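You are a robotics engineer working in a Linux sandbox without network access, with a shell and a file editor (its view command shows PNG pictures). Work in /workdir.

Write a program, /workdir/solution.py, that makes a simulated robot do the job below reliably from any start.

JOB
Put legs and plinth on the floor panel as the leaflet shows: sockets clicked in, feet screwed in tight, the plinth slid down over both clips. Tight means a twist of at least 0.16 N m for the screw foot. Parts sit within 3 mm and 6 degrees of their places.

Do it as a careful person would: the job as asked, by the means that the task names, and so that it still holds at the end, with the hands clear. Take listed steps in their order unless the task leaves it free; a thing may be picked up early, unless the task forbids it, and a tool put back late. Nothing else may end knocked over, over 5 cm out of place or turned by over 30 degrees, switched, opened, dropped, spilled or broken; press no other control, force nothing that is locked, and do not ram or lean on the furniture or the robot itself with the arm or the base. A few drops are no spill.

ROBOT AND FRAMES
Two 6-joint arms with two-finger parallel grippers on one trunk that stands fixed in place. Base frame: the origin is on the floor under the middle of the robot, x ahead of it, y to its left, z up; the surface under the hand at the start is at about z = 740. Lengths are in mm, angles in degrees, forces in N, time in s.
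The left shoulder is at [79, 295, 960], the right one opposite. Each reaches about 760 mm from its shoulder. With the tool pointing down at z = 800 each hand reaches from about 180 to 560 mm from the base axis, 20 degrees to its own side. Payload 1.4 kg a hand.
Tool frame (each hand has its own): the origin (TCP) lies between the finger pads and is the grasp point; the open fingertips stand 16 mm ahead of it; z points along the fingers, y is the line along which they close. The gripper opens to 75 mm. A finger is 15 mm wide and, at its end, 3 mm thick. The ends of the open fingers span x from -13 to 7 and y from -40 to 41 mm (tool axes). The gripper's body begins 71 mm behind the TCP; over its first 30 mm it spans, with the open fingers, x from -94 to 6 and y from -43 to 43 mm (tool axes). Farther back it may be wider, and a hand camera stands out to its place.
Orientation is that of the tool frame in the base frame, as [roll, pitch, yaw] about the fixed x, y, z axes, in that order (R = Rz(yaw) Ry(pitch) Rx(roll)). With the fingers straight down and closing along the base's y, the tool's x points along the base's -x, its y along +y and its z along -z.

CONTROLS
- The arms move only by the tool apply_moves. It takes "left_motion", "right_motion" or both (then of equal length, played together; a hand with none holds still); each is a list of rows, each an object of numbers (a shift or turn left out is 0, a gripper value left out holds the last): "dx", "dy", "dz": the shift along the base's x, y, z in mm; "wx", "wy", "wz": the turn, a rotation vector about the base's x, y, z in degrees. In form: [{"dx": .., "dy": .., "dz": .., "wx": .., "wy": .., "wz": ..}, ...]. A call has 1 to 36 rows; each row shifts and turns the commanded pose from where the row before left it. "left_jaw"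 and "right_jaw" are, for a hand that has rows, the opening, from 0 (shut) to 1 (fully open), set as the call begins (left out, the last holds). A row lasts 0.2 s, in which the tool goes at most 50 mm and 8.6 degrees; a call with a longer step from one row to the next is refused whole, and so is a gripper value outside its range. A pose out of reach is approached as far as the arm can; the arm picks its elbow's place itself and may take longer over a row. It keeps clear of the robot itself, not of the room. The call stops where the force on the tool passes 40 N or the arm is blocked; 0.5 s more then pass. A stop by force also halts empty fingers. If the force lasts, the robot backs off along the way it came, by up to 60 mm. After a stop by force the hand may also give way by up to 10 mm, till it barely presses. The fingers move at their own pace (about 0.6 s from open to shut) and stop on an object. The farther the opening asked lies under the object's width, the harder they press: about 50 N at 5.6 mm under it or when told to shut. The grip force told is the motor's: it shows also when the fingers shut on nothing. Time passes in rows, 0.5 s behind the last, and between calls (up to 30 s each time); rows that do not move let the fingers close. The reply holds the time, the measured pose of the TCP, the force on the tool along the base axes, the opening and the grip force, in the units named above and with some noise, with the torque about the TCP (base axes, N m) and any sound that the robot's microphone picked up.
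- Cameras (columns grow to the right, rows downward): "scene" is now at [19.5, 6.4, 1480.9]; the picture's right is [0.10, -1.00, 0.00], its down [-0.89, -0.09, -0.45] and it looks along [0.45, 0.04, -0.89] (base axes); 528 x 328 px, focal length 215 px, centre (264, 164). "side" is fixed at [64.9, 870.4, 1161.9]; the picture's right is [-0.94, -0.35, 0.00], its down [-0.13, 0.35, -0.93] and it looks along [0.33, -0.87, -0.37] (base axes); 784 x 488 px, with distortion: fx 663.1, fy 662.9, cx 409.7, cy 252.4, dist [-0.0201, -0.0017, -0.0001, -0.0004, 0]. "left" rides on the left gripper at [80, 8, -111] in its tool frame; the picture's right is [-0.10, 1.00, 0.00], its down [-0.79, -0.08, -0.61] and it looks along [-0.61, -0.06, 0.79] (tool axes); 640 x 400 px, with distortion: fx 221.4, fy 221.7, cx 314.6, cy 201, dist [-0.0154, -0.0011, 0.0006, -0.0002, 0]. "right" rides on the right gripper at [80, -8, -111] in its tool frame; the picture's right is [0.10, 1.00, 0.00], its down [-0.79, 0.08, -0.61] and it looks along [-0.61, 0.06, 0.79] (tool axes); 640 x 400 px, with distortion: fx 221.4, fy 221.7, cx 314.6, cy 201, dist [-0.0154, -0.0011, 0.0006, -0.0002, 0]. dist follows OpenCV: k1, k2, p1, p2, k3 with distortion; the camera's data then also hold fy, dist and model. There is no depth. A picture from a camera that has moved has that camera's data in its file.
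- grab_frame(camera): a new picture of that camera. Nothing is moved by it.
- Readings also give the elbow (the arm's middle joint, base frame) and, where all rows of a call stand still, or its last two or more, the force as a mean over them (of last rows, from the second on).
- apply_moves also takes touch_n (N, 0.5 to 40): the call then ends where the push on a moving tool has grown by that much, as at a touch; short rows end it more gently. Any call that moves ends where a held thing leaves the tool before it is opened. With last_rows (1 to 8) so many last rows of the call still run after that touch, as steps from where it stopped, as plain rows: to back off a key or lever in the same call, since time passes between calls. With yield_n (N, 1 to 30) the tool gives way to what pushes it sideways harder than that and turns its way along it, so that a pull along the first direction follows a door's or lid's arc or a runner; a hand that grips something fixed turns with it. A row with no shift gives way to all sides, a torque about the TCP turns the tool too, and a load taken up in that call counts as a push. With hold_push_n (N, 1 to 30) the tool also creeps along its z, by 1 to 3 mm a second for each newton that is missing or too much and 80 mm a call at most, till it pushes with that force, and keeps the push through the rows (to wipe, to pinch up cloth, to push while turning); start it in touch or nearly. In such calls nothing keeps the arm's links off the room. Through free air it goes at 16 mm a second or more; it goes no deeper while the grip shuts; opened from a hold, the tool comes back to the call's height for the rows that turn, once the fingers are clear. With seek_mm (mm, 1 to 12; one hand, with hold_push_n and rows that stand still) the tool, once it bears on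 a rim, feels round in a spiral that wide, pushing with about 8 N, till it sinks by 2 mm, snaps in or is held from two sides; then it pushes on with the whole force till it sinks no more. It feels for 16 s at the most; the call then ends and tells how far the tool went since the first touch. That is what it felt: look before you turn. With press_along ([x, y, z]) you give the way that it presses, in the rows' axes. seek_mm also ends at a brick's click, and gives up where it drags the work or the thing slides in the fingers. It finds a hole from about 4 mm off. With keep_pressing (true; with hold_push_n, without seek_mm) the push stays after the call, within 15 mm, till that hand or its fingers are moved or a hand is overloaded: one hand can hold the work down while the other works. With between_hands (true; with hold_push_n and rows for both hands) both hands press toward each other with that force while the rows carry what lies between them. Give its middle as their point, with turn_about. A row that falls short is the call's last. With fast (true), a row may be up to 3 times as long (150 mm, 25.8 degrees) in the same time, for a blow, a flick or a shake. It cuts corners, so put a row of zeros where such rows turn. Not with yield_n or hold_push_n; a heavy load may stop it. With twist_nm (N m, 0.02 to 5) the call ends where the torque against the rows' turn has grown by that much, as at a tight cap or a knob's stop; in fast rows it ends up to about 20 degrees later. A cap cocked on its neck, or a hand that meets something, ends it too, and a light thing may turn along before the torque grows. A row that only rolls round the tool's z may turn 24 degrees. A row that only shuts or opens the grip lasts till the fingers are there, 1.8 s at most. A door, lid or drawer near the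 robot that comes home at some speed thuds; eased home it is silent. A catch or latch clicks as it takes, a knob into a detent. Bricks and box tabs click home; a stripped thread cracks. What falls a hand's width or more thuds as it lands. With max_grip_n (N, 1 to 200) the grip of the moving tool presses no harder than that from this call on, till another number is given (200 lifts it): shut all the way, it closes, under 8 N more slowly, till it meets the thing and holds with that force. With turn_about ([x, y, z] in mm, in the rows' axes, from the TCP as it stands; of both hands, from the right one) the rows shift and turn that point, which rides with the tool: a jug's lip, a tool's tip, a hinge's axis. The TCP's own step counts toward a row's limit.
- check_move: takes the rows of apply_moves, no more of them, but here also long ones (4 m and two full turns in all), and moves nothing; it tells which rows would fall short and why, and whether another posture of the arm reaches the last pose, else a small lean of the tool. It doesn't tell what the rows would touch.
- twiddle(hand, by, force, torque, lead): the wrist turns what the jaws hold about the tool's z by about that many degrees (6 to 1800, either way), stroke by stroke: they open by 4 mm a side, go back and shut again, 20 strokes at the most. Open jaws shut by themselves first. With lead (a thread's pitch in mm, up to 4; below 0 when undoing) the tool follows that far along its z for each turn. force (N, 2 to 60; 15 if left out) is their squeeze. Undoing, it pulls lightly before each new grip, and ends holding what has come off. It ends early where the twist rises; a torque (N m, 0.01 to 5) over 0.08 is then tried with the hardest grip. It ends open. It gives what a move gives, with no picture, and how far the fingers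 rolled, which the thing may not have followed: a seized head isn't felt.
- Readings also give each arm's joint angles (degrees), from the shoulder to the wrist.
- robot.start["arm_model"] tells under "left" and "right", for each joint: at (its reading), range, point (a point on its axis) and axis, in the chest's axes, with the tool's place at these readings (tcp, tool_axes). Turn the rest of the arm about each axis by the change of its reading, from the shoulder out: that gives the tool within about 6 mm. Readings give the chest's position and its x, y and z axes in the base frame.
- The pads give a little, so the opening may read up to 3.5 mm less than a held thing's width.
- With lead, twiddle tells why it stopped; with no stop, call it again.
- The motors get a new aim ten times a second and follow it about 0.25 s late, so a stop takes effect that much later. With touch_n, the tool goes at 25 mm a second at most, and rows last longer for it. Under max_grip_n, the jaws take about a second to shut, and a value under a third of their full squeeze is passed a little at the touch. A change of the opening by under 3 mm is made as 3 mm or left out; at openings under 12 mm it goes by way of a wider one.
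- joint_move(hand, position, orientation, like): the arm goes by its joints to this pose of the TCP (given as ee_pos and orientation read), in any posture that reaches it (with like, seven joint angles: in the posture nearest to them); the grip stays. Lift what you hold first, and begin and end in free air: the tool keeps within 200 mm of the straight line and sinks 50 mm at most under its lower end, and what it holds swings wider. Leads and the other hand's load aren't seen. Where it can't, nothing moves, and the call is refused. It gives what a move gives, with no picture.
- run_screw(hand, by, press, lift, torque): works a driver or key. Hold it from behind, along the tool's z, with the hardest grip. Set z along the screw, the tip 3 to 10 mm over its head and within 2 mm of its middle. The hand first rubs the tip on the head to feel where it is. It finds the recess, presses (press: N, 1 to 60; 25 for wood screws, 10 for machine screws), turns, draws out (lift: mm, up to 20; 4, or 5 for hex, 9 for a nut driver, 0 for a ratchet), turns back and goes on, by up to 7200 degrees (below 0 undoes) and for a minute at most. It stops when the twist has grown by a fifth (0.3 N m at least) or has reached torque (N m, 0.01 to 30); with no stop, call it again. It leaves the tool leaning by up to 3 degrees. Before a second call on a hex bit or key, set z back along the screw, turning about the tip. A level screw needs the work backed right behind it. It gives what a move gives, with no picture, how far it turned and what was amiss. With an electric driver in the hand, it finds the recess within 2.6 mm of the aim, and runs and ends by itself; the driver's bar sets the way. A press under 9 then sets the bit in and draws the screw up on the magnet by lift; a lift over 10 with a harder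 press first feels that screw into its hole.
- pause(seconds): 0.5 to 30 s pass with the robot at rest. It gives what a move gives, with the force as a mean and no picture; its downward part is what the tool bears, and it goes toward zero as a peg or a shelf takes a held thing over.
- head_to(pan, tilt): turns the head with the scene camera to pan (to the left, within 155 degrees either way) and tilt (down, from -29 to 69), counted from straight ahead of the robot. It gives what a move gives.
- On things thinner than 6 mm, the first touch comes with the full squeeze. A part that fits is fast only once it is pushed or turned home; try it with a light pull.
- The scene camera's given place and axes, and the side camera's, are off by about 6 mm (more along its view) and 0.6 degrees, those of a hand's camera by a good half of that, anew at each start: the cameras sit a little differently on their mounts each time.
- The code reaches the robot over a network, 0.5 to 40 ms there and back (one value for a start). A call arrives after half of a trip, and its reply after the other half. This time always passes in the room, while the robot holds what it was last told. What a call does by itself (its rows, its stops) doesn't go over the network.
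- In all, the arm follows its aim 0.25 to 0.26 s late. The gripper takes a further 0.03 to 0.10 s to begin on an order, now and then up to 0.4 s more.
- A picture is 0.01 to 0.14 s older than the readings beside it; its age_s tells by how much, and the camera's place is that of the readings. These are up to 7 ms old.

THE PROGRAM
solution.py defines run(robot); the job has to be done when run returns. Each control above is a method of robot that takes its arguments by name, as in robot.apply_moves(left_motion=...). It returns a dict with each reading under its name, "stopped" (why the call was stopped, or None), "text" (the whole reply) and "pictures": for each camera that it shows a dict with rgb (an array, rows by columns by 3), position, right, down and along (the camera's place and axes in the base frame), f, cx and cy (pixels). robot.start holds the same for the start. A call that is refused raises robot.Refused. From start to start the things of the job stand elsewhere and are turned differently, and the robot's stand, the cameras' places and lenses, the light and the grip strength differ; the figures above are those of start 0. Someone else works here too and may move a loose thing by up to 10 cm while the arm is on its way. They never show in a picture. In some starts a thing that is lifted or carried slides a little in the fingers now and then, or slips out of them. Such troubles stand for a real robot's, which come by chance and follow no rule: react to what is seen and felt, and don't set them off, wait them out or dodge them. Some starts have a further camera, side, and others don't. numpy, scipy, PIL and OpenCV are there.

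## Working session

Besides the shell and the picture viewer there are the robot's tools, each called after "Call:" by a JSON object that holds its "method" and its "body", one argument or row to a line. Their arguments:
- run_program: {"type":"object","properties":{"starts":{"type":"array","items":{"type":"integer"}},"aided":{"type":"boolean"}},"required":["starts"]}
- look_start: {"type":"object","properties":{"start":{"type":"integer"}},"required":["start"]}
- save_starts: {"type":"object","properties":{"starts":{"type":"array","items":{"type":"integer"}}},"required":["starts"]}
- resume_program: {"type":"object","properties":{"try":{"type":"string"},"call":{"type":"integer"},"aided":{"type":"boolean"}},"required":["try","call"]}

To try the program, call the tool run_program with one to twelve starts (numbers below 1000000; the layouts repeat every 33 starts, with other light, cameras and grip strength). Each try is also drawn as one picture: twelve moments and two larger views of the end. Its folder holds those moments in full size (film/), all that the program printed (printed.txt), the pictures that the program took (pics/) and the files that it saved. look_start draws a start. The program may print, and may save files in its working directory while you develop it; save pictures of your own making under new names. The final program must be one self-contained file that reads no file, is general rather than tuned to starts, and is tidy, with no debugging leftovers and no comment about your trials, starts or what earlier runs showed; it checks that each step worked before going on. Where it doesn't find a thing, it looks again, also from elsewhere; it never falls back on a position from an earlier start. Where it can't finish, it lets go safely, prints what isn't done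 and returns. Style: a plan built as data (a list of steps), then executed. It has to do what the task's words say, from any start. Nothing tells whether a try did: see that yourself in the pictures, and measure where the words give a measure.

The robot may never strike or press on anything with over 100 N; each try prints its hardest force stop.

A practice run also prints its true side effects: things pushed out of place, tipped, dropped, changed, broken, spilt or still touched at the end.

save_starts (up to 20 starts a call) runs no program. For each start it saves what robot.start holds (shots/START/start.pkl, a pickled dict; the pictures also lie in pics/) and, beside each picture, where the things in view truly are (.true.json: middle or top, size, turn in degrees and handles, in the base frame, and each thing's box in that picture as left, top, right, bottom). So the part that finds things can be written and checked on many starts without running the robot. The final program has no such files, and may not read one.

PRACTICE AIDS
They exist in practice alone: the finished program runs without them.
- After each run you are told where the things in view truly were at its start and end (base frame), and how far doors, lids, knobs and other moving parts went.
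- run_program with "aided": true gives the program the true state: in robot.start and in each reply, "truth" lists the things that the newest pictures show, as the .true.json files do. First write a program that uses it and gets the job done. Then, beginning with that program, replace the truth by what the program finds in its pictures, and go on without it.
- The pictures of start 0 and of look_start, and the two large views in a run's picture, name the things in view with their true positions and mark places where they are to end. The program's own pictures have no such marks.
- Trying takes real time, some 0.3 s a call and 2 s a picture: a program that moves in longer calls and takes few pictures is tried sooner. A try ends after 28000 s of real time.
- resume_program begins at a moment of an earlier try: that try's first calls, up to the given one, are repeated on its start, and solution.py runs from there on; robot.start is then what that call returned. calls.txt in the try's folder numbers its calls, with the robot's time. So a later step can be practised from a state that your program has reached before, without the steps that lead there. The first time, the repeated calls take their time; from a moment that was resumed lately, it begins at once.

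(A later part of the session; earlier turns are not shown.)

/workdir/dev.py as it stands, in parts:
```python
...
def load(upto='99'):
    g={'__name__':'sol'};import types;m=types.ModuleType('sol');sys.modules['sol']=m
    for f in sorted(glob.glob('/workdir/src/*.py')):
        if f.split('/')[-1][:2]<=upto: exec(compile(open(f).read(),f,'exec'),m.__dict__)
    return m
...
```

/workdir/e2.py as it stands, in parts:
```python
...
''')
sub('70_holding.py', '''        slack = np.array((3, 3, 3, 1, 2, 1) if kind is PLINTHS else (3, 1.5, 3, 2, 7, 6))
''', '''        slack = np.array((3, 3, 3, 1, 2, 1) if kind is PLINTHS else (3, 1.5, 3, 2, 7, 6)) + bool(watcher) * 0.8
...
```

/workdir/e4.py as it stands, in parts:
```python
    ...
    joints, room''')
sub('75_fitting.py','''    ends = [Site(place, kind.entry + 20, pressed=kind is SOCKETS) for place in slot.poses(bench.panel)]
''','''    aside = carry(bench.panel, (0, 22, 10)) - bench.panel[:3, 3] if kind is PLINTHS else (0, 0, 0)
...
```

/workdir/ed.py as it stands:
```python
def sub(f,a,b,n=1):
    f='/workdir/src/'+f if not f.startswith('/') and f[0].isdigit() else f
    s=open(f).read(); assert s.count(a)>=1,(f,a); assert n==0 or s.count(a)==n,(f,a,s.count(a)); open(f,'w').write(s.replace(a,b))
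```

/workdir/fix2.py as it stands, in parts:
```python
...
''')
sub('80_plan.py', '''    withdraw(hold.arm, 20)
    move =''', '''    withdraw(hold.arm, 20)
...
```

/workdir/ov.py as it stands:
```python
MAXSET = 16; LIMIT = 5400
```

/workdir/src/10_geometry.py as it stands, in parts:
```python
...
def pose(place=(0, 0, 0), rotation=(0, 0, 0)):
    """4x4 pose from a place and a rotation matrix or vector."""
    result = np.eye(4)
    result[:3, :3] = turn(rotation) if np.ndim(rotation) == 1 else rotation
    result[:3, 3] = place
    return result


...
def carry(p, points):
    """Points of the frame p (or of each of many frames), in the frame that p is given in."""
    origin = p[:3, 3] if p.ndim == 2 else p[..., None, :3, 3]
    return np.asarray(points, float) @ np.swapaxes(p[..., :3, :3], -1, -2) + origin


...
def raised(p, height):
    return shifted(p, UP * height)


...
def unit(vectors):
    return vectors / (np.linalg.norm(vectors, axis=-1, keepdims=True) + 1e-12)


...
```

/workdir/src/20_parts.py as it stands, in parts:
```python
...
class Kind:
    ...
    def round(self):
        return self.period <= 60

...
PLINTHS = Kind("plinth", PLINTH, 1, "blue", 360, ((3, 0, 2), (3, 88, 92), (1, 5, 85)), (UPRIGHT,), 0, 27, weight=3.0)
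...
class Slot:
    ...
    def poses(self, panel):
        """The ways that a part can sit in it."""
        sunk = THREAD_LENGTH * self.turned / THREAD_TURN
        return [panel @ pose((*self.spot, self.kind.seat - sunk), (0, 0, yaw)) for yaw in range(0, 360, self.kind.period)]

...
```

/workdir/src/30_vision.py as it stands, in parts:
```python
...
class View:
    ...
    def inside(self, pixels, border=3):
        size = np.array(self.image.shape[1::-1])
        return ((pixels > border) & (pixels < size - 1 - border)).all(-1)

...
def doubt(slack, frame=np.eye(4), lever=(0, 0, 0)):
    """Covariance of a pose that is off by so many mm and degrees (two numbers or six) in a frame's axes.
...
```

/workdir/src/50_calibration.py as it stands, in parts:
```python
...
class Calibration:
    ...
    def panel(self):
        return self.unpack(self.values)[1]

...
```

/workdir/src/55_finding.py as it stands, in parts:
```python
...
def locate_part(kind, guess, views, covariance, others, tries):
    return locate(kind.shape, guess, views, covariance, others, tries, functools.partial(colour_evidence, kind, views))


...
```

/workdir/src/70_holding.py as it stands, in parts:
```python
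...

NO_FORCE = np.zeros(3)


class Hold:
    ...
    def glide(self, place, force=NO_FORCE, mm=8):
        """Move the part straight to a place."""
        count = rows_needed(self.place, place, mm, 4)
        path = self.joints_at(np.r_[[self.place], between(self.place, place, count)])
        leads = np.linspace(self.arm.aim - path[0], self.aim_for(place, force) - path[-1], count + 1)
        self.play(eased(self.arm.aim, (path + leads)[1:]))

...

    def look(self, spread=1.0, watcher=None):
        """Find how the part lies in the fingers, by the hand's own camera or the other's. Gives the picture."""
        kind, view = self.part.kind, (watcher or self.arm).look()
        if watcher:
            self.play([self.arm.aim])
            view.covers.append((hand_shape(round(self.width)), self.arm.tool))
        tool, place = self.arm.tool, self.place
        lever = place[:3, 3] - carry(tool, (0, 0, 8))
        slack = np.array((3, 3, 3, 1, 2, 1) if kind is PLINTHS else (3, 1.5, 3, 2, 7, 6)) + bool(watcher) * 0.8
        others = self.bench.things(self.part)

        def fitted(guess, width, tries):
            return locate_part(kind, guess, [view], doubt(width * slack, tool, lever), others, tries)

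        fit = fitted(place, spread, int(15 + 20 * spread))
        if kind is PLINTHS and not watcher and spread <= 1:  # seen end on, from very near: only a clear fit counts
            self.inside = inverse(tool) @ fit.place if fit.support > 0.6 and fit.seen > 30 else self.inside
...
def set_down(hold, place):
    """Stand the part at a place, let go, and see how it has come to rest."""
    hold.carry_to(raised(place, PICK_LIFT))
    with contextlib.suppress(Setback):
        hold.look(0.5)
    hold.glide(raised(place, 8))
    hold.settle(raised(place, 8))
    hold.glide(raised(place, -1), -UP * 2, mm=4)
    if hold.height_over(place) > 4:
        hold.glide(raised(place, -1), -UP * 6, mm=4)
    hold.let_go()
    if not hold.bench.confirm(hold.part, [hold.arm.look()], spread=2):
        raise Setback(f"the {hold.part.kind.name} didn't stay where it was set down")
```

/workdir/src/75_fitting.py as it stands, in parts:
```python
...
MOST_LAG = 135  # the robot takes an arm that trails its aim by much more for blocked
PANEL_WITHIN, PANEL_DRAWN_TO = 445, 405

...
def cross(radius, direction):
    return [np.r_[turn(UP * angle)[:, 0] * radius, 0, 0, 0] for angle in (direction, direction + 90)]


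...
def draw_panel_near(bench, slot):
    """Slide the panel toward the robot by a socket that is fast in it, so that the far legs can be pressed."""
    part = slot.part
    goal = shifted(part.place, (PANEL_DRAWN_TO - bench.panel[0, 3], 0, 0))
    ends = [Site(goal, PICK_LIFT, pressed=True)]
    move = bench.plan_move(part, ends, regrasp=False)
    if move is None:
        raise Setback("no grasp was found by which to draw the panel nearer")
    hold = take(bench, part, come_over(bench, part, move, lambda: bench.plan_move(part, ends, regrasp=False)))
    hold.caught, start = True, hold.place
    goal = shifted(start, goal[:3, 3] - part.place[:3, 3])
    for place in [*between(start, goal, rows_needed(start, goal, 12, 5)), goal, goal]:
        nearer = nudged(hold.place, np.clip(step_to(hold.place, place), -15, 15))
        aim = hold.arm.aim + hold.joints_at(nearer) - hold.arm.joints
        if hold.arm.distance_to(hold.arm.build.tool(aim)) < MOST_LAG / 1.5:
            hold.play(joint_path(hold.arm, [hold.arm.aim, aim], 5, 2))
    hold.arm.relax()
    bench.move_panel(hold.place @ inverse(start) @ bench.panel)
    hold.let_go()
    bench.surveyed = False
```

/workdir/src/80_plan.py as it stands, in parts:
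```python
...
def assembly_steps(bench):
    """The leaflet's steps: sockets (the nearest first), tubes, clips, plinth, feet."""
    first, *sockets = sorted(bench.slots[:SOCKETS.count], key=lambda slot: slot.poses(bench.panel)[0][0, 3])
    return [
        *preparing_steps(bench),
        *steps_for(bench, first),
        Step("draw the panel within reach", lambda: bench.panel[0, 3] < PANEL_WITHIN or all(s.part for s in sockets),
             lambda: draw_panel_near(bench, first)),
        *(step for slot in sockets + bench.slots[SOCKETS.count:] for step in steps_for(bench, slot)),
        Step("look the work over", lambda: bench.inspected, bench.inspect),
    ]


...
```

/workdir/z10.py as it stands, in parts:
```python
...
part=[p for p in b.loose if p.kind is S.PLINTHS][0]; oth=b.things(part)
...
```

```bash
cd /workdir; cat src/60_grasps.py; cat src/65_bench.py
```

```text
# ---------------------------------------------------------------- choosing grasps

PICK_LIFT = 35
REGRASP_COST = 6.0


@dataclass(eq=False)
class Grasps:
    """Tool poses in a part's frame, the part's width between the fingers, and what speaks against each."""

    tools: np.ndarray
    widths: np.ndarray
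    costs: np.ndarray


@dataclass
class Site:
    """A pose of a part, how far it has to be free to rise from there, and whether it is to be pressed there.

    aside: a further shift, from the risen pose, that has to be within reach."""

    place: np.ndarray
    lift: float = PICK_LIFT
    pressed: bool = False
    aside: tuple = (0, 0, 0)


def opening_for(width):
    return min(FULL_OPENING, width + 20)


def grasps_at(point, width, ahead, yaws, pitches, cost=0.0, corner=0):
    """Grasps that have a point that far ahead of the TCP; leaning, they rise by the fingertip's corner."""
    return [(pose(point + UP * corner * abs(math.sin(math.radians(pitch)))) @ pointing(yaw, pitch) @ pose((0, 0, -ahead)),
             width, cost + min(abs(pitch - 5), 75) / 30) for yaw in yaws for pitch in pitches]


def tab_cost(tool):
    """What speaks against a grasp on a clip's ring: a finger that would brush the tab, or a tab out of sight."""
    tips = np.concatenate([hand_points(opening)[0] for opening in (42, 52, 62)])
    if CLIP_TAB.distance(carry(tool, tips)).min() < 4:
        return np.inf
    hidden = hand_shape(42).hides(carry(inverse(tool), CLIP_TAB.corners), CAMERA, 1)
    hidden |= TUBE.hides(CLIP_TAB.corners + UP * 20, carry(tool, CAMERA) + UP * 20, 1)
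    return 2.5 * hidden.mean()


@functools.cache
def grasps_on(kind):
    leans, all_round = range(-30, 71, 5), range(0, 360, 15)
    if kind is SOCKETS:
        entries = grasps_at(UP * (PLATE + 3), 38, 16, range(30, 360, 60), leans, corner=6)
        entries += grasps_at(UP * 18, 38, 10, range(30, 360, 60), range(-90, 121, 10), cost=3)
    elif kind is TUBES:
        entries = grasps_at(UP * 66, 33, 6, all_round, range(-170, 181, 10))
        entries += grasps_at(UP * 36, 33, 6, all_round, range(-165, 181, 15), cost=1)
        entries += grasps_at(UP * 82, 33, 11, all_round, range(40, 71, 5), cost=3)
        entries += grasps_at(UP * 26, 33, 11, all_round, range(110, 141, 5), cost=3)
    elif kind is CLIPS:
        leans = [*range(-30, 40, 5), *range(40, 53, 2), 55, 60, 65]
        entries = [(tool, width, cost + tab_cost(tool))
                   for tool, width, cost in grasps_at(UP * 3, 42, 16, range(0, 360, 10), leans, corner=5)]
        entries += grasps_at(np.array([0, 8, 3]), 58, 16, (0, 180), leans, cost=3, corner=5)
    elif kind is FEET:
        entries = grasps_at(UP * (FOOT_HEIGHT - DISC), 54, 16, all_round, leans, corner=5)
        entries += grasps_at(UP * (FOOT_HEIGHT - DISC / 2), 54, 8, all_round, range(-165, 181, 15), cost=3)
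        entries += grasps_at(UP * 12, 23, 10, all_round, range(120, 241, 5), cost=3)
    else:
        entries = [entry for x in range(-60, 61, 20) for entry in
                   grasps_at(np.array([x, BOARD / 2, 80]), BOARD, 0, (0, 180), range(-40, 61, 5), cost=abs(x) / 12)]
        entries += [entry for x in (-105, 105) for yaw, sign in ((90, 1), (270, -1)) for entry in
                    grasps_at(np.array([x, -4.5, 36]), 29, 16, (yaw,), sign * np.arange(40, 91, 5), cost=4)]
    tools, widths, costs = map(np.array, zip(*entries))
    free = np.isfinite(costs)
    for width in np.unique(widths):
        for opening in (width + 7, opening_for(width)):
            tips, rest = (gaps(carry(tools, points), [(kind.shape, pose())]) for points in hand_points(round(opening)))
            free &= (widths != width) | ((tips > 0) & (rest > 2))
    return Grasps(tools[free], widths[free], costs[free])


def hover_of(tools, lift):
    return raised(tools, lift) @ pose((0, 0, -30))


def approach_joints(arm, tools, lift):
    return [arm.build.joints(t) for t in (tools, raised(tools, lift), hover_of(tools, lift))]


def lag_under(arm, joints, point, force):
    """How far the tool trails its aim as it presses down on a point."""
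    aim = joints + arm.build.strain(joints, point, -UP * force)
    refused = 4 * max(0, -joint_room(aim))
    refused += 3 * max(0, 10 - BASE_PLATE.distance(carry(read_pose(arm.side, aim), CAMERA_STALK)).min())
    return np.linalg.norm(arm.build.tool(aim)[:3, 3] - arm.build.tool(joints)[:3, 3]) + refused


def reach_costs(arm, tools, site):
    """How awkward it is for the arm to come down to each of these tool poses (inf: it can't)."""
    costs = np.full(len(tools), np.inf)
    distance = np.hypot(tools[:, 0, 3] - 60, tools[:, 1, 3] - 300 * arm.side)
    some = (tools[:, 2, 2] < 0.1) & (np.abs(tools[:, 2, 1]) < 0.88) & (distance < 780)
    stages = approach_joints(arm, tools[some], site.lift)
    if np.any(site.aside):
        stages.append(arm.build.joints(shifted(tools[some], UP * site.lift + site.aside)))
    joints, room = stages[0], np.min([joint_room(joints) for joints in stages], axis=0)
    awkward = ((joints[:, 4] - 90) / 60) ** 2 + (joints[:, 5] / 110) ** 2 + 12 / np.maximum(room, 1)
    awkward += np.maximum(50 - joints[:, 2], 0) / 15 + np.maximum(distance[some] - 430, 0) / 60
    awkward += np.maximum(45 - ROBOT_BODY.distance(carry(read_pose(arm.side, joints), [CAMERA])[:, 0]), 0) / 2
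    for k in np.flatnonzero((room > 4) & site.pressed):
        awkward[k] += (lag_under(arm, joints[k], site.place[:3, 3], 30) / 95) ** 4
    costs[some] = np.where(room > 4, awkward, np.inf)
    return costs


def crowding(arm, tools, widths, lift, obstacles):
    """What the nearness of other things adds to the cost of each tool pose (inf: the hand would touch)."""
    costs = np.zeros(len(tools))
    for width in np.unique(widths):
        some = widths == width
        stages = approach_joints(arm, tools[some], lift)
        tips, rest = np.min([clearance(arm, stages[0], width, obstacles),
                             *(clearance(arm, joints, opening_for(width), obstacles) for joints in stages)], axis=0)
        costs[some] = np.where((tips > 0.5) & (rest > 1), 6 / np.maximum(tips + 2, 1) + 25 / np.maximum(rest, 1), np.inf)
    return costs


@dataclass
class Move:
    """The first hop of a part's way: who takes it how, and where to. last: that is where it is to end."""

    cost: float
    arm: Arm
    grasp: np.ndarray
    width: float
    goal: np.ndarray
    last: bool
    scoop: "Scoop" = None


def cheapest_chain(costs, own, ends):
    """Hops (site, grasp, site) from site 0 to one of the sites 1 to ends, by a table of site and grasp costs."""
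    reached, chains = np.r_[0, np.full(len(costs) - 1, np.inf)], [[]] * len(costs)
    best = np.inf, []
    for hop in range(3):
        leaving = reached[:, None] + costs
        origins = leaving.argmin(0)
        arriving = leaving.min(0) + own + REGRASP_COST * (hop > 0) + costs
        chains = [chains[origins[grasp]] + [(origins[grasp], grasp, site)] for site, grasp in enumerate(arriving.argmin(1))]
        reached = arriving.min(1)
        end = 1 + reached[1:ends + 1].argmin()
        if reached[end] < best[0]:
            best = reached[end], chains[end]
        reached[:ends + 1] = np.inf
    return best


def best_move(arms, grasps, sites, ends, obstacles, holder=None):
    """The sites are: where the part is, then so many ends, then where it may be set down between.

    holder: the arm that has the part in the last of the grasps already."""
    size, hope = len(grasps.costs), 1.5  # hope: the crowding that is assumed till it has been worked out
    own = np.tile(grasps.costs, 2)
    costs = hope + np.array([np.concatenate([reach_costs(arm, site.place @ grasps.tools, site) for arm in arms])
                             for site in sites], np.float32)
    known = ~np.isfinite(costs)
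    if holder:
        costs[0], known[0] = np.inf, True
        costs[0, (arms.index(holder) + 1) * size - 1] = 0
    for _ in range(400):
        total, chain = cheapest_chain(costs, own, ends)
        if not chain:
            return None
        if all(known[a, grasp] and known[b, grasp] for a, grasp, b in chain):
            _, grasp, site = chain[0]
            return Move(total, arms[grasp // size], grasps.tools[grasp % size], grasps.widths[grasp % size],
                        sites[site].place, site <= ends)
        for a, grasp, b in chain:
            first = grasp // size * size
            for site in (a, b):
                ranks = np.where(known[site], np.inf, costs[a] + costs[b] + own)[first:first + size]
                some = np.argsort(ranks)[:min(np.isfinite(ranks).sum(), 150 if site == 0 else 30)]
                costs[site, first + some] += crowding(arms[grasp // size], sites[site].place @ grasps.tools[some],
                                                      grasps.widths[some], sites[site].lift, obstacles) - hope
                known[site, first + some] = True
    return None
# ---------------------------------------------------------------- knowing what is where

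LOOKOUTS = ((470, 230, 930, 0, 25), (360, 230, 920, 0, 0), (260, 240, 930, 0, -12),
            (270, 450, 930, 10, -12), (370, 450, 920, 0, 0), (470, 430, 930, 0, 25))  # x, y, z, yaw, pitch
PARKING = (270, 430, 960, 20, 5)
RESTING_SPOTS = ((0, -10), (0, -85), (0, 55), (-85, -10), (85, -10))  # on the panel, between the legs
UNSEEN_THINGS = Shape([box((150, 900), (-700, 700), (700, 858))], spacing=900)
BUMP = Shape([box((-7, 7), (-7, 7), (-30, 0))], spacing=50)


def posture(arm, x, y, z, yaw, pitch):
    return arm.build.joints(shifted(pointing(yaw * arm.side, pitch), (x, y * arm.side, z)))


def leg_slots(kind, count=4):
    return [Slot(f"{kind.name} {k + 1}", kind, spot) for k, spot in enumerate(LEG_PLACES[:count])]


def centre_of(part):
    return carry(part.place, part.kind.middle)


def gap_from(kind, place, obstacles):
    return gaps(carry(place, kind.shape.points[::3])[None], obstacles)[0]


class Bench:
    """The two arms, and what is known of the panel and the parts."""

    def __init__(self, robot):
        self.robot = robot
        self.arms = [Arm(robot, "left", 1), Arm(robot, "right", -1)]
        self.panel = self.leaflet = self.hold = None
        self.loose, self.bumps, self.setbacks = [], [], 0
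        self.calibrated = self.surveyed = self.inspected = False
        self.plinth_slot = Slot("the plinth", PLINTHS, (0, LEG_PLACES[0][1] + TAB_END + 1.5))
        self.slots = [*leg_slots(SOCKETS), *leg_slots(TUBES), *leg_slots(CLIPS, 2), self.plinth_slot, *leg_slots(FEET)]

    def other(self, arm):
        return self.arms[arm is self.arms[0]]

    @property
    def parts(self):
        return self.loose + [slot.part for slot in self.slots if slot.part]

    def things(self, but=None):
        """Shapes and poses of the parts."""
        return [(part.kind.shape, part.place) for part in self.parts if part is not but]

    def obstacles(self, but=None, wary=False):
        """wary: things may stand where they aren't known to."""
        obstacles = [(BASE_PLATE, pose()), *self.bumps, *self.things(but)]
        if self.panel is not None:
            obstacles += [(PANEL, self.panel), (LEAFLET, self.leaflet)]
        return obstacles + [(UNSEEN_THINGS, pose())] * wary

    def missing(self):
        counts = {kind: kind.count - sum(part.kind is kind for part in self.parts) for kind in KINDS}
        return {kind: count for kind, count in counts.items() if count}

    def entered_by(self, part):
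        return [slot for slot in self.slots if slot.kind is part.kind and slot.has_entered(self.panel, part.place)]

    def over_panel(self, part, margin=0):
        return np.abs(carry(inverse(self.panel), centre_of(part))[:2]).max() < 150 + margin

    def in_the_way(self, slot):
        room = [(slot.kind.shape, slot.poses(self.panel)[0])]
        others = [part for part in self.loose if slot not in self.entered_by(part)]
        near = [part for part in others if gap_from(part.kind, part.place, room) < 14]
        return [part for part in near if not part.kind is slot.kind is PLINTHS]

    def unseat(self, slot):
        self.loose.append(slot.part)
        slot.part, slot.fast = None, False

    # -- moving empty hands

    def go(self, arm, joints, opening=FULL_OPENING, wary=False):
        travel(arm, joints, self.obstacles(wary=wary) + body_of(self.other(arm)), opening)

    def park(self, arm, wary=False):
        goal = posture(arm, *PARKING)
        if np.abs(arm.aim - goal).max() > 2:
            self.go(arm, goal, wary=wary)

    def watch(self, arm, marks, facing, screens=()):
        """Post a hand where its camera sees marks past the screens; if it is held up, farther from the other arm."""
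        for elbow_room in (110, 150, 190):
            obstacles = self.obstacles() + body_of(self.other(arm), elbow_room)
            for joints in viewpoints(arm, marks, obstacles, 1, facing, screens=screens):
                with contextlib.suppress(Stopped):
                    return self.go(arm, joints)
        raise Setback(f"there is no room for the {arm.name} hand's camera")

    def pictures(self, arm, postures):
        self.park(self.other(arm), wary=True)
        for joints in postures:
            with contextlib.suppress(Stopped):
                self.go(arm, joints, wary=True)
            yield arm.look()

    def pictures_of(self, arm, marks, count, pool):
        return self.pictures(arm, viewpoints(arm, marks, self.obstacles(wary=True), count, pool=pool, seed=self.setbacks))

    def lookout_pictures(self, arm):
        """Pictures of the table on the arm's side; after each setback, from somewhat other places."""
        spread = np.array([25, 45, 0, 20, 4]) * bool(self.setbacks)
        lookouts = LOOKOUTS + np.random.default_rng(self.setbacks).uniform(-spread, spread, (len(LOOKOUTS), 5))
        postures = [posture(arm, *lookout) for lookout in lookouts]
        return list(self.pictures(arm, [joints for joints in postures if joint_room(joints) > 1]))

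    # -- the panel

    def calibrate(self):
        """Find the panel, and by it the errors of both arms. Gives the pictures that were taken."""
        for arm in self.arms:
            self.park(arm, wary=True)
        for pan, tilt in ((0, 62), (12, 55), (-12, 68)):
            self.robot.head_to(pan=pan - 3 * self.setbacks, tilt=tilt - 2 * self.setbacks)
            view = View(self.robot.grab_frame(camera="scene")["pictures"]["scene"])
            panel = find_panel(view)
            leaflet = None if panel is None else find_leaflet(view, panel)
            if leaflet is not None:
                break
        if panel is None:
            raise Setback("the floor panel wasn't found")
        self.panel = panel
        self.leaflet = pose((panel[0, 3] + 280, panel[1, 3], TABLE_Z)) if leaflet is None else leaflet
        calibration, views = Calibration(self.arms, panel), []
        for arm in self.arms:
            sighted = 0
            for count in (8, 13):
                if sighted < 6:
                    for view in self.pictures_of(arm, carry(calibration.panel, PANEL_MARKS), count, 0.25):
                        sighted += bool(calibration.add(view))
                        views.append(view)
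            if sighted < 6:
                raise Setback(f"the {arm.name} hand's camera didn't make out the floor panel")
            views += self.lookout_pictures(arm)
        self.panel = calibration.panel
        for view in views:
            view.arm.place_camera(view)
        for arm in self.arms:
            arm.white = panel_white([view for view in views if view.arm is arm], self.panel)
        self.calibrated = True
        return views

    def move_panel(self, seen):
        panel = pose((*seen[:2, 3], PANEL_Z), (0, 0, heading(seen[:, 0])))
        for slot in self.slots:
            if slot.part:
                slot.part.place = panel @ inverse(self.panel) @ slot.part.place
        self.panel = panel

    def measure_panel(self, view, but=None):
        """The panel's pose as one picture has it: what is left of the arm's errors shifts it as it does all else there."""
        marks = tuple(slot for slot in self.slots if slot.kind in (SOCKETS, TUBES) and slot.part not in (None, but))
        others = [(part.kind.shape, part.place) for part in self.parts if all(slot.part is not part for slot in marks)]
        seen = see_panel(panel_with(marks), self.panel, [view], others)
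        if seen is None:
            raise Setback("the floor panel isn't where it was")
        self.move_panel(seen)
        return seen

    # -- the parts

    def best_fit(self, part, guesses, views, slack, alikes):
        """The best fit about the guesses; with alikes, also about what looks like that."""
        kind, others = part.kind, self.things(part)

        def best_of(fit, starts):
            rivals = [locate_part(kind, start, views, doubt(slack, start), others, 8) for start in starts]
            return likeliest(kind, [fit, *rivals], views, others, 0.03)

        fit = best_of(locate_part(kind, guesses[0], views, doubt(slack, guesses[0]), others, 30), guesses[1:])
        if alikes and kind is PLINTHS:
            place = way_round(fit.place, views, others)
            return locate_part(kind, place, views, doubt(slack, place), others, 8)
        return best_of(fit, look_alikes(kind, fit.place, views, others)) if alikes else fit

    def confirm(self, part, views, least=0.43, spread=1.0):
        """Refine a loose part's pose by pictures. Tells whether it is there."""
        kind, guesses, entered = part.kind, [part.place], self.entered_by(part)
        slack = (4, 4, 2.5, 1, 1, 2) if kind is PLINTHS else (4, 4, 2.5, 3, 3, 20 if kind is TUBES else 6)
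        if entered:
            height = part.place[2, 3] - PANEL_Z - kind.seat
            heights = np.arange(-THREAD_LENGTH * (kind is FEET), max(height, 1), 6)
            guesses += [raised(part.place, other - height) for other in heights]
        fit = self.best_fit(part, guesses, views, spread * np.array(slack), kind is CLIPS or not entered)
        colour = np.clip(contour_score(kind, fit.place[None], views, 2.5)[0], 0, 0.5)
        there = fit.support + 0.3 * colour > least and fit.seen > 15
        if there:
            sunk = PANEL_Z - lowest(kind, fit.place)
            part.place = raised(fit.place, sunk * (0 < sunk < 6 and self.over_panel(part) and not entered))
        return there

    def sits(self, slot, views, panel, leeway, unseen=False):
        """Whether the pictures show the slot's part in its place. unseen: the answer if it is hidden in them."""
        kind, seat = slot.kind, slot.nearest(panel, slot.part.place)
        slack = (2, 2, 2, 0.7, 0.7, 0.7) if kind is PLINTHS else (2.5, 2.5, 3.5, 2, 2, 4)
        stuck = [raised(seat, kind.entry * share) for share in (0.5, 1) if kind is TUBES]
        fit = self.best_fit(slot.part, [seat, *stuck], views, slack, kind in (TUBES, CLIPS))
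        return unseen if fit.seen < 20 else fit.support > 0.33 / leeway and slot.holds(seat, fit.place, leeway)

    def check(self, slot, arm):
        """See that a part which has been let go sits as it should."""
        part = slot.part
        if slot.kind is CLIPS:
            tubes = [(TUBE, other.place) for other in self.parts if other.kind is TUBES]
            self.watch(arm, carry(slot.nearest(self.panel, part.place), CLIP_TAB.corners), UP, tubes)
        view = arm.look()
        leeway = 1 + 0.5 * (slot.kind is FEET) + slot.fast + 0.25 * slot.doubts
        if not self.sits(slot, [view], self.measure_panel(view, part), leeway, unseen=slot.fast):
            slot.doubts += 1
            self.unseat(slot)
            raise (Flaw if self.confirm(part, [view]) else Setback)(f"{slot.name} doesn't sit as it should")
        part.place = slot.nearest(self.panel, part.place)

    def look_over_panel(self):
        """Find the panel again. Gives the pictures."""
        views = [view for arm in self.arms for view in self.pictures_of(arm, carry(self.panel, PANEL_MARKS), 3, 0.25)]
        seen = see_panel(PANEL, self.panel, views, self.things())
        if seen is None:
            seen = seek_panel(tuple(slot for slot in self.slots if slot.part), self.panel, views)
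        if seen is None:
            raise Setback("the floor panel wasn't found again")
        self.move_panel(seen)
        return views

    def all_still_in(self, views):
        """Whether the uppermost parts on the panel sit as they should. Any that doesn't counts as loose again."""
        count = len(self.loose)
        for index, slot in reversed(list(enumerate(self.slots))):
            upper = [later for later in self.slots[index + 1:] if later.part and later.spot == slot.spot]
            hung = slot.kind is CLIPS and self.plinth_slot.part
            if slot.done and not upper and not self.sits(slot, views, self.panel, 6 if hung else 2, unseen=True):
                for undone in (slot, self.plinth_slot) if hung else (slot,):
                    self.unseat(undone)
        return len(self.loose) == count

    def find_dropped_in(self, views):
        """A part that has left the fingers over its place may have slid in by itself."""
        for slot in self.slots:
            begun = slot.tried and not slot.part and not any(slot in self.entered_by(part) for part in self.loose)
            if begun and slot.kind in self.missing():
                part = Part(slot.kind, raised(slot.poses(self.panel)[0], slot.kind.entry - 4))
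                if self.confirm(part, best_views(part.kind, views, centre_of(part), self.things()), 0.56):
                    self.loose.append(part)

    def find_loose(self, views):
        """Find all parts that aren't in yet; what the pictures leave in doubt is looked at from nearer."""
        self.loose = [part for part in self.loose
                      if self.confirm(part, best_views(part.kind, views, centre_of(part), self.things(part)), 0.56)]
        self.find_dropped_in(views)
        visited = []
        for least, closer in ((0.97, True), (0.85, True), (0.7, False)):
            found = find_parts(self.missing(), views, self.panel, self.leaflet, self.things())
            self.loose += [part for merit, part in found if merit > least]
            for kind, count in self.missing().items() if closer else ():
                spots = [centre_of(part) for merit, part in found if part.kind is kind and merit <= least]
                spots += colour_peaks(kind.colour, views, self.leaflet)
                fresh = (spot for spot in spots if all(np.linalg.norm(spot - other) > 60 for other in visited)
                         and gaps(spot[None, None], [(LEAFLET, self.leaflet), *self.things()])[0] > 8)
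                for spot in itertools.islice(fresh, count):
                    visited.append(spot)
                    marks = spot + ring(120 if kind is PLINTHS else 40, 0, 8)
                    views = views + list(self.pictures_of(self.arms[int(spot[1] < 0)], marks, 2, 0.04))

    def survey(self):
        if self.calibrated:
            near = self.look_over_panel()
            views = near + [view for arm in self.arms[::-1] for view in self.lookout_pictures(arm)]
        else:
            views = near = self.calibrate()
        self.find_loose(views)
        if not self.all_still_in(near):
            self.find_loose(views)
        self.surveyed = True

    def inspect(self):
        self.surveyed = self.inspected = self.all_still_in(self.look_over_panel())

    # -- planning moves

    def resting_sites(self, part):
        """Where a part can be set down: on the panel, out of the way of all that is to go on it."""
        kind = part.kind
        others = self.things(part) + [(slot.kind.shape, slot.poses(self.panel)[0]) for slot in self.slots if not slot.part]
        turns = [turn(stand) for stand in kind.stands]
        spots = list(carry(self.panel, np.c_[RESTING_SPOTS, np.zeros(len(RESTING_SPOTS))]))
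        if kind is TUBES and abs(tilt_of(part.place) - 90) < 20:
            axis = part.place[:3, 2]
            turns = [*turns[:1], turn(unit(np.cross(UP, axis)) * (90 - tilt_of(part.place))) @ part.place[:3, :3]]
        if kind is PLINTHS:
            others = self.things(part)
            if abs(tilt_of(part.place) - 90) < 8 and lowest(kind, part.place) < TABLE_Z + 5:
                spots.append(np.r_[centre_of(part)[:2], TABLE_Z])
        sites = []
        for spot, axes, yaw in itertools.product(spots, turns, range(0, 360, 30)):
            axes = turn(UP * (yaw + heading(self.panel[:, 0]))) @ axes
            place = pose(spot - axes @ kind.middle, axes)
            place = raised(place, spot[2] - lowest(kind, place))
            overhang = np.abs(carry(inverse(self.panel) @ place, kind.shape.corners)[:, :2]).max() - 150
            if gap_from(kind, place, others) > 20 and (overhang < 15 or spot[2] == TABLE_Z):
                sites.append(Site(place))
        return sites

    def plan_move(self, part, ends, regrasp=True):
        """The first hop on a part's best way to one of the ends; with regrasp, also by way of rests."""
        grasps, hold = grasps_on(part.kind), self.hold
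        chance = np.random.default_rng(self.setbacks).uniform(0, min(self.setbacks, 2), len(grasps.costs))
        grasps = Grasps(grasps.tools, grasps.widths, grasps.costs + chance)
        if hold:
            held = inverse(hold.inside) @ pose((0, 0, -2.5))  # fingers that reach too far down may touch
            grasps = Grasps(np.r_[grasps.tools, [held]], np.r_[grasps.widths, hold.width], np.r_[grasps.costs, 0])
        sites = [Site(part.place), *ends, *(self.resting_sites(part) if regrasp else ())]
        return best_move(self.arms, grasps, sites, len(ends), self.obstacles(part), hold and hold.arm) if ends else None
```

```bash
cd /workdir; grep -n "BASE_PLATE =" -A1 src/*.py; python3 - <<'E'
import json,glob,numpy as np
rows=[]
for s in range(33):
    fs=glob.glob(f'shots/{s}/pics/*scene.true.json') or glob.glob(f'shots/{s}/**/*scene.true.json',recursive=True)
    if not fs: print(s,'none'); continue
    d=json.load(open(fs[0])); 
    T=d if isinstance(d,list) else d.get('things',d)
    p=[t for t in T if 'panel' in t['name']][0]
    c=p.get('centre') or p.get('middle') or p.get('top')
    print(s,np.round(c),round(p['yaw']),end=' | ')
E
```

```text
src/45_room.py:4:BASE_PLATE = Shape([box((-200, 160), (-445, 445), (600, 882))], spacing=500)
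src/45_room.py-5-ROBOT_BODY = Shape([*BASE_PLATE.solids, *(prism(62, 882, 985, 12) + (60, y, 0) for y in (-300, 300))], spacing=500)
0 [418.  -4. 749.] -92 | 1 [426.  -7. 749.] -88 | 2 [410.   0. 749.] -90 | 3 [440.  52. 749.] -93 | 4 [410.   0. 749.] -90 | 5 [460.   0. 749.] -90 | 6 [503.   3. 749.] -91 | 7 [410.  50. 749.] -90 | 8 [344. 105. 749.] -90 | 9 [510.  50. 749.] -90 | 10 [538.  44. 749.] -178 | 11 [437.  43. 749.] -92 | 12 [378.   0. 749.] -88 | 13 [424.  51. 749.] -6 | 14 [360.  50. 749.] -90 | 15 [450.  -9. 749.] -92 | 16 [395.   0. 749.] -86 | 17 [460.  50. 749.] -90 | 18 [427.  45. 749.] -90 | 19 [523. -10. 749.] -91 | 20 [436.  47. 749.] -88 | 21 [334.  45. 749.] -90 | 22 [384. -18. 749.] -90 | 23 [427.  48. 749.] -7 | 24 [360.  50. 749.] -90 | 25 [360.  50. 749.] -90 | 26 [380.  89. 749.] -92 | 27 [443. -53. 749.] -92 | 28 [410.   0. 749.] -90 | 29 [400.  43. 749.] -93 | 30 [460.  50. 749.] -90 | 31 [431.  43. 749.] 3 | 32 [360.  50. 749.] -90 | 
```

```bash
cd /workdir; cat z11.py; grep -h "draw_panel_near" runs/05*/log.txt runs/04*/log.txt | wc -l; grep -l "draw_panel_near" runs/*/log.txt | tail -8; for f in $(grep -l "draw_panel_near" runs/*/log.txt | tail -6); do grep "^survey\|draw_panel" $f | cut -c1-70 | head -3; done
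```

```text
from dbg import *
run='057_start39'
b=bench_at(run,656)
part=[p for p in b.loose if p.kind is S.PLINTHS][0]; slot=b.plinth_slot; P0=b.panel.copy()
for x in (370,390,405,420,440):
  for y in (-20,45):
    b.move_panel(S.pose((x,y,758),P0[:3,:3]))
    try: _,m,ends=S.choose_part(b,slot)
    except S.Setback: print(x,y,'none'); continue
    seat=slot.poses(b.panel)[0]; out=seat[:3,1]
    print(x,y,m.arm.name,round(m.cost,1),m.last,S.turn_of(m.goal@m.grasp@S.DOWN).round(),m.grasp[:3,3].round(),[int(m.arm.build.joints(S.shifted(seat,S.UP*h+out*g)@m.grasp)[2]) for h,g in ((60,20),(50,14),(27,14),(0,0))])
8
runs/042_start3/log.txt
runs/042_start43/log.txt
runs/042_start50/log.txt
runs/050_start3/log.txt
runs/053_start27/log.txt
runs/057_start39/log.txt
runs/057_start42/log.txt
runs/057_start76/log.txt
survey #66 panel <[453.9  47.4 758. ] y-90 t0> missing []
draw_panel_near( socket 4 ) #115
survey #174 panel <[413.5  48.7 758. ] y-91 t0> missing []
survey #61 panel <[445.3  54.3 758. ] y-93 t0> missing []
draw_panel_near( socket 4 ) #90
survey #149 panel <[414.7  55.7 758. ] y-94 t0> missing []
survey #61 panel <[445.8 -55.4 758. ] y-93 t0> missing []
draw_panel_near( socket 4 ) #118
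survey #176 panel <[432.9 -55.4 758. ] y-93 t0> missing []
survey #65 panel <[498.6  -1.2 758. ] y-91 t0> missing []
draw_panel_near( socket 4 ) #97
survey #159 panel <[418.7  -6.3 758. ] y-92 t0> missing []
survey #71 panel <[507.6  46.3 758. ] y-90 t0> missing []
draw_panel_near( socket 4 ) #100
survey #165 panel <[412.7  44.7 758. ] y-91 t0> missing []
survey #65 panel <[536.3  40.8 758. ] y-178 t0> missing []
draw_panel_near( socket 4 ) #98
survey #162 panel <[406.6  43.  758. ] y-178 t0> missing []
```

```bash
cd /workdir; cp -r src src_old/v58pre; cat > e14.py <<'E'
from ed import sub
sub('75_fitting.py', "PANEL_WITHIN, PANEL_DRAWN_TO = 445, 405", "SEATS_WITHIN, SEATS_DRAWN_TO = 548, 510  # x of the farthest seat")
sub('75_fitting.py', "(PANEL_DRAWN_TO - bench.panel[0, 3], 0, 0)", "(SEATS_DRAWN_TO - bench.farthest_seat, 0, 0)")
sub('75_fitting.py', "so that the far legs can be pressed.", "so that its far side can be worked on.")
sub('80_plan.py', "bench.panel[0, 3] < PANEL_WITHIN or", "bench.farthest_seat < SEATS_WITHIN or")
sub('65_bench.py', '''    def things(self, but=None):''', '''    @property
    def farthest_seat(self):
        return max(slot.poses(self.panel)[0][0, 3] for slot in self.slots)

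    def things(self, but=None):''')
sub('70_holding.py', '''    def look(self, spread=1.0, watcher=None):''', '''    def square_up(self, play):
        """Take a plinth to lie within so many degrees of flat between the pads, as their squeeze keeps it."""
        if self.part.kind is PLINTHS:
            across = max(self.inside[:3, :3].T, key=lambda axis: abs(axis[1]))
            axis = np.cross(across * np.sign(across[1]), (0, 1, 0))
            excess = max(math.degrees(math.asin(np.linalg.norm(axis))) - play, 0)
            self.inside = pose(PADS, unit(axis) * excess) @ pose(-PADS) @ self.inside

    def look(self, spread=1.0, watcher=None):''')
sub('70_holding.py', "NO_FORCE = np.zeros(3)\n", "NO_FORCE = np.zeros(3)\nPADS = np.array([0, 0, 8])  # where the fingers bear, in the tool's frame\n")
sub('70_holding.py', '''        tool, place = self.arm.tool, self.place
        lever = place[:3, 3] - carry(tool, (0, 0, 8))
''', '''        self.square_up(1.5)
        tool, place = self.arm.tool, self.place
        lever = place[:3, 3] - carry(tool, PADS)
''')
sub('70_holding.py', '''            return locate_part(kind, guess, [view], doubt(width * slack, tool, lever), others, tries)
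''', '''            widths = np.minimum(width, (width, width, width, 1, width, 1)) if kind is PLINTHS else width
            return locate_part(kind, guess, [view], doubt(widths * slack, tool, lever), others, tries)
''')
sub('70_holding.py', '''        hold.look(0.5)
    hold.glide(raised(place, 8))''', '''        hold.look(0.5)
    hold.square_up(1)
    hold.glide(raised(place, 8))''')
sub('70_holding.py', '''    """Stand the part at a place, let go, and see how it has come to rest."""
''', '''    """Stand the part at a place, let go, and see how it has come to rest."""
    hold.square_up(1)
''')
E
python3 e14.py; cat dev.py | head -20; python3 lint.py; ./mk.sh ov.py; time python3 z10.py
```

```text
import glob,pickle,sys,json,time,warnings
def load(upto='99'):
    g={'__name__':'sol'};import types;m=types.ModuleType('sol');sys.modules['sol']=m
    for f in sorted(glob.glob('/workdir/src/*.py')):
        if f.split('/')[-1][:2]<=upto: exec(compile(open(f).read(),f,'exec'),m.__dict__)
    return m
S=load();globals().update({k:v for k,v in S.__dict__.items() if not k.startswith('__')})
import numpy as np,cv2
np.set_printoptions(precision=2,suppress=True,linewidth=170)
from mos import mos
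def draw(v,items,scale=3,pad=25,others=(),gamma=.7,size=None):
    uv=np.concatenate([v.project(carry(T,s.points[v.open_edges(s,T,others)])) for s,T in items])
    if len(uv)==0: return np.zeros((50,50,3),np.uint8)
    a=np.maximum(uv.min(0)-pad,0).astype(int);b=(uv.max(0)+pad).astype(int)
    im=(255*(v.image[a[1]:b[1],a[0]:b[0],::-1]/255)**gamma).clip(0,255).astype(np.uint8)
    if size: scale=size/max(im.shape[:2])
    im=cv2.resize(im,None,fx=scale,fy=scale,interpolation=cv2.INTER_CUBIC)
    for p in ((uv-a+.5)*scale-.5): cv2.circle(im,(int(round(p[0])),int(round(p[1]))),1 if scale>2 else 0,(0,0,255),-1)
    return np.ascontiguousarray(im[::-1,::-1]) if v.image.shape[1]==640 else im
def picture(run,n,cam):
unused []
long lines 0 lines 2670
496 [16.   4.1 51.   0.1 -1.3  0. ] 0.6 0.9
496 [16.1  4.3 51.1  0.1 -2.1 -0.2] 0.6 0.9
496 [15.5  4.2 51.2  0.1 -1.4 -0.2] 0.6 0.9
503 [12.5  5.7 28.3 -0.2 -4.1 -0. ] 0.37 0.9
503 [12.2  5.7 28.4 -0.2 -4.4 -0.2] 0.37 0.8
503 [11.9  5.7 28.4 -0.2 -3.8 -0.2] 0.37 0.8
520 [11.5  5.3 28.2 -0.1 -4.3 -0.5] 0.36 0.9
520 [11.1  5.2 28.4 -0.1 -4.6 -0.7] 0.36 0.9
520 [10.9  5.3 28.3 -0.1 -3.9 -0.6] 0.36 0.9
622 [13.4  5.1 40.8  2.3  0.5  0.8] 0.55 0.9
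622 [13.4  5.1 40.8  2.3  0.5  0.8] 0.55 0.9
622 [13.5  5.1 40.7  2.3  0.5  0.8] 0.55 0.9
626 [11.4 -0.8 26.3 -0.5  1.  -1.2] 0.39 0.9
626 [11.3 -0.7 26.3 -0.6  1.2 -1.3] 0.39 0.9
626 [11.3 -0.7 26.4 -0.6  1.2 -1.3] 0.39 0.9
[[0.  0.  0.  0.  0.  0.  0.  0.  0. ]
 [0.3 0.5 0.3 0.6 0.8 0.8 0.7 1.  1. ]
 [0.  0.  0.1 0.  0.1 0.4 0.3 0.8 0.7]
 [0.  0.  0.  0.  0.8 0.8 0.6 0.8 0.9]
 [0.  0.  0.  0.1 0.  0.3 0.5 0.9 0.7]
 [0.  0.  0.  0.2 0.7 1.  1.  1.  1. ]
 [0.  0.  0.  0.  0.  0.  0.  0.  0. ]
 [0.  0.  0.1 0.2 0.4 0.9 1.  1.  1. ]]
1.0
[19.4 -0.3 49.8  0.2  2.7  0.2] 0.5205746209821097 265.9571563023662 0.26898395721925134 [0.23] 0.5583081479253457
[17.1  4.3 50.7  0.2 -3.2 -0.2] 0.5108744539191893 266.64286964367153 0.6008912655971479 [0.1] 0.5716420766926416
real	0m16.488s
user	0m16.540s
sys	0m0.108s
```

```bash
cd /workdir; sed -n 384,424p runs/057_start39/log.txt | cut -c1-220; ls runs/057_start39 | head -60; sed -n '700,712p' runs/057_start39/calls.txt | cut -c1-250
```

```text
== put in the plinth #656 t=1358.7 real=2157
hang_plinth( the plinth ) #656
 plan_move #656 Move(8.5 right w16 at goal [ 27. -28.  84.] <[537.5 -10.7 758. ] y-93 t0> last)
 choose_part #656 plinth<[ 495.6 -414.1  748.5] y180 t0> Move(8.5 right w16 at goal [ 27. -28.  84.] <[537.5 -10.7 758. ] y-93 t0> last)
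 confirm #658 True plinth<[ 497.3 -414.6  748. ] y179 t1> 0.91/84[1 -1 0 0 -1 0] 0.91/84[0 0 0 0 0 0] TRUE d[-6. -5. -1.] y0 t0
 take #663 o15.8 e[ 0.3 -0.5  0.3  0.1 -0.2  0.1] tool [ -0. -36.  -1.] (6s)
 lift_off #665 0.89/79[0 1 3 0 0 0] TRUE d[-6. -5.  2.] y0 t1
 plan_move #665 Move(4.3 right w16 at goal [ 27. -29.  84.] <[537.5 -10.7 758. ] y-93 t0> last)
 sight #671 0.60/164[0 -6 0 0 0 0] 0.52/176[3 1 -1 0 0 2] 0.50/174[3 7 -1 1 0 2] P0.63/731[-2 -1 1 0 0 0] e[11.7 -9.2 40.3  0.  -0.4 -0. ] F[ 1.3  1.3 -3. ]
 sight #675 0.56/159[-2 -6 1 0 1 0] 0.60/151[-3 5 1 0 1 0] 0.45/158[-1 3 0 0 1 1] P0.60/681[0 0 2 0 0 0] e[10.  -3.7 10.6  0.2  2.6 -0.1] F[ 0.6 -0.5 -2.3] (6s)
 stir #683 5 e[-10.5   5.9   8.5   0.4   1.6   0.4] F[-2.1 -1.9  0.6] (17s)
 stir #684 8 e[-14.4   3.6   9.4   0.2   2.7   0.3] F[4.3 1.7 4.1] (17s)
 stir #685 8 e[-12.4   6.7   8.8   0.6   2.3   0.4] F[2.2 0.5 2. ] (18s)
 stir #686 8 e[-12.1   7.1   7.5   0.7   2.3   0.7] F[2.3 0.9 6. ] (18s)
 stir #687 5 e[-12.1   8.    7.2   0.8   2.2   0.6] F[ 2.5 -0.2  6.6] (17s)
 work_down #687 False e[-12.1   8.    6.2   0.8   2.2   0.6] F[ 2.5 -0.2  6.6] (117s)
 stir #688 5 e[-0.6  2.2 -1.  -0.2  0.5  0.2] F[ 2.  1. -3.] (8s)
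 sight #691 0.59/172[1 -6 0 0 -1 0] 0.58/166[-2 6 1 1 0 1] 0.48/160[1 7 0 1 1 2] P0.62/723[0 0 1 0 0 0] e[14.8  4.2 33.5 -1.3 -2.2 -0.3] F[-4.2 -1.9 -4.4]
 sight #695 0.61/150[1 -6 0 0 0 0] 0.60/150[1 6 0 0 0 0] 0.39/166[1 1 -1 0 0 0] P0.64/687[0 0 1 0 0 0] e[ 6.8 -5.6 -2.1 -0.   1.7 -0.2] F[-16.8  -6.5  -3.1] (8s)
 stir #702 5 e[-15.2   5.2  13.7   0.5   1.9   0.1] F[3.1 0.4 4.2] (15s)
 stir #703 8 e[-12.5   6.1  13.8   0.7   1.8  -0. ] F[4.9 1.6 5.2] (16s)
 stir #704 8 e[ 0.1  7.1 -7.2  0.3 -0.   0.2] F[ 0.3 -0.1 -0.2] (17s)
 stir #705 8 e[ 2.5 11.5  9.   1.4 -0.9  0.1] F[2.9 1.2 3.4] (15s)
 stir #706 8 e[ 4.8 13.9 -6.3  0.6 -1.5  1.1] F[4.9 3.9 2.5] (14s)
 work_down #706 True e[ 4.8 13.9 -7.3  0.6 -1.5  1.1] F[4.9 3.9 2.5] (99s)
 sight #709 0.63/173[2 5 7 -2 8 -3] 0.28/140[0 4 -1 0 -1 -1] 0.26/136[5 4 7 0 -1 0] P0.63/682[0 0 1 0 0 0] e[ 0.9  6.8  3.1 -1.9  8.1 -2.2] F[-1.1 -0.7 -3.1]
 sight #712 0.63/165[0 -5 0 0 0 -1] 0.62/162[0 6 0 0 0 0] 0.53/149[0 1 0 0 0 0] P0.63/681[0 0 1 0 0 0] e[ 0.7  5.4  2.4 -1.6  8.5 -2.3] F[ 1.7  0.5 -2. ]
 sight #715 0.61/148[0 -5 0 0 0 -1] 0.60/148[-1 5 0 0 0 0] 0.49/157[-1 0 0 0 0 0] P0.64/682[0 0 1 0 0 0] e[ 1.5  0.7 -0.8 -0.4  9.2 -2.8] F[ 0.4  0.7 -1.9] (9s)
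 sight #718 0.63/143[0 -5 0 0 0 -1] 0.54/150[1 1 0 0 0 0] 0.48/149[0 0 0 0 0 0] P0.63/682[0 0 1 0 0 0] e[ 2.5 -0.  -1.3 -0.4  9.4 -2.8] F[ 1.3  0.2 -2.9]
 stir #720 5 e[-1.1  1.6 -0.9 -0.2  0.   0.1] F[ 0.1 -0.1 -3.8] (22s)
 sight #723 0.51/176[0 -6 0 0 0 0] 0.51/176[0 6 0 0 -1 1] 0.51/176[0 12 0 0 -1 1] P0.61/721[0 0 1 0 0 0] e[ 9.9 -0.9 55.2 -0.6  0.2  1.6] F[-1.4 -0.4 -4.1]
 sight #727 0.54/146[0 -6 0 0 0 0] 0.55/146[0 6 0 0 0 0] 0.38/139[1 1 0 0 0 0] P0.62/721[0 0 1 0 0 0] e[14.   0.1 26.4 -0.1 -0.3 -0.1] F[-0.2  0.7 -2.9]
 stir #734 5 e[-11.3   3.8  11.    1.4   2.3  -0.1] F[2.8 0.7 1.9] (17s)
 stir #735 5 e[-11.4   3.7  12.    1.3   2.2  -0.1] F[1.5 0.8 3.4] (17s)
 stir #736 8 e[-11.8   5.6  11.8   1.4   2.   -0.1] F[3.5 1.3 4.1] (21s)
 stir #737 8 e[-11.1  10.   12.1   1.6   1.9  -0.1] F[4.5 2.6 5.1] (25s)
 stir #738 8 e[-9.2 16.7 11.7  2.   1.   0.6] F[1.7 1.2 5. ] (25s)
 stir #739 5 e[-9.4 18.4 11.3  2.6  1.1  0.8] F[-0.2  0.1  7.1] (26s)
 work_down #739 False e[-9.4 18.4 10.3  2.6  1.1  0.8] F[-0.2  0.1  7.1] (162s)
 stir #740 5 e[ 0.7  2.   5.7  0.3 -0.4 -0.1] F[ 1.3  0.5 -2.6] (12s)
SETBACK the plinth didn't slide down over the clips
calls.txt
cp0.pkl
cp1016.pkl
cp1054.pkl
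cp1069.pkl
cp120.pkl
cp159.pkl
cp192.pkl
cp221.pkl
cp260.pkl
cp271.pkl
cp310.pkl
cp338.pkl
cp391.pkl
cp418.pkl
cp450.pkl
cp481.pkl
cp505.pkl
cp561.pkl
cp576.pkl
cp628.pkl
cp65.pkl
cp656.pkl
cp741.pkl
cp756.pkl
cp795.pkl
cp809.pkl
cp825.pkl
cp864.pkl
cp902.pkl
cp940.pkl
cp97.pkl
cp978.pkl
film
film.png
log.txt
pics
printed.txt
solution.py
trace.txt
views.pkl
700 1443.3 s apply_moves
701 1445.6 s apply_moves
702 1449.3 s apply_moves
703 1453.2 s apply_moves
704 1457.0 s apply_moves
705 1460.7 s apply_moves
706 1464.4 s apply_moves
707 1466.7 s apply_moves
708 1466.7 s grab_frame
709 1467.4 s apply_moves
710 1470.3 s apply_moves
711 1470.3 s grab_frame
712 1471.0 s apply_moves
```

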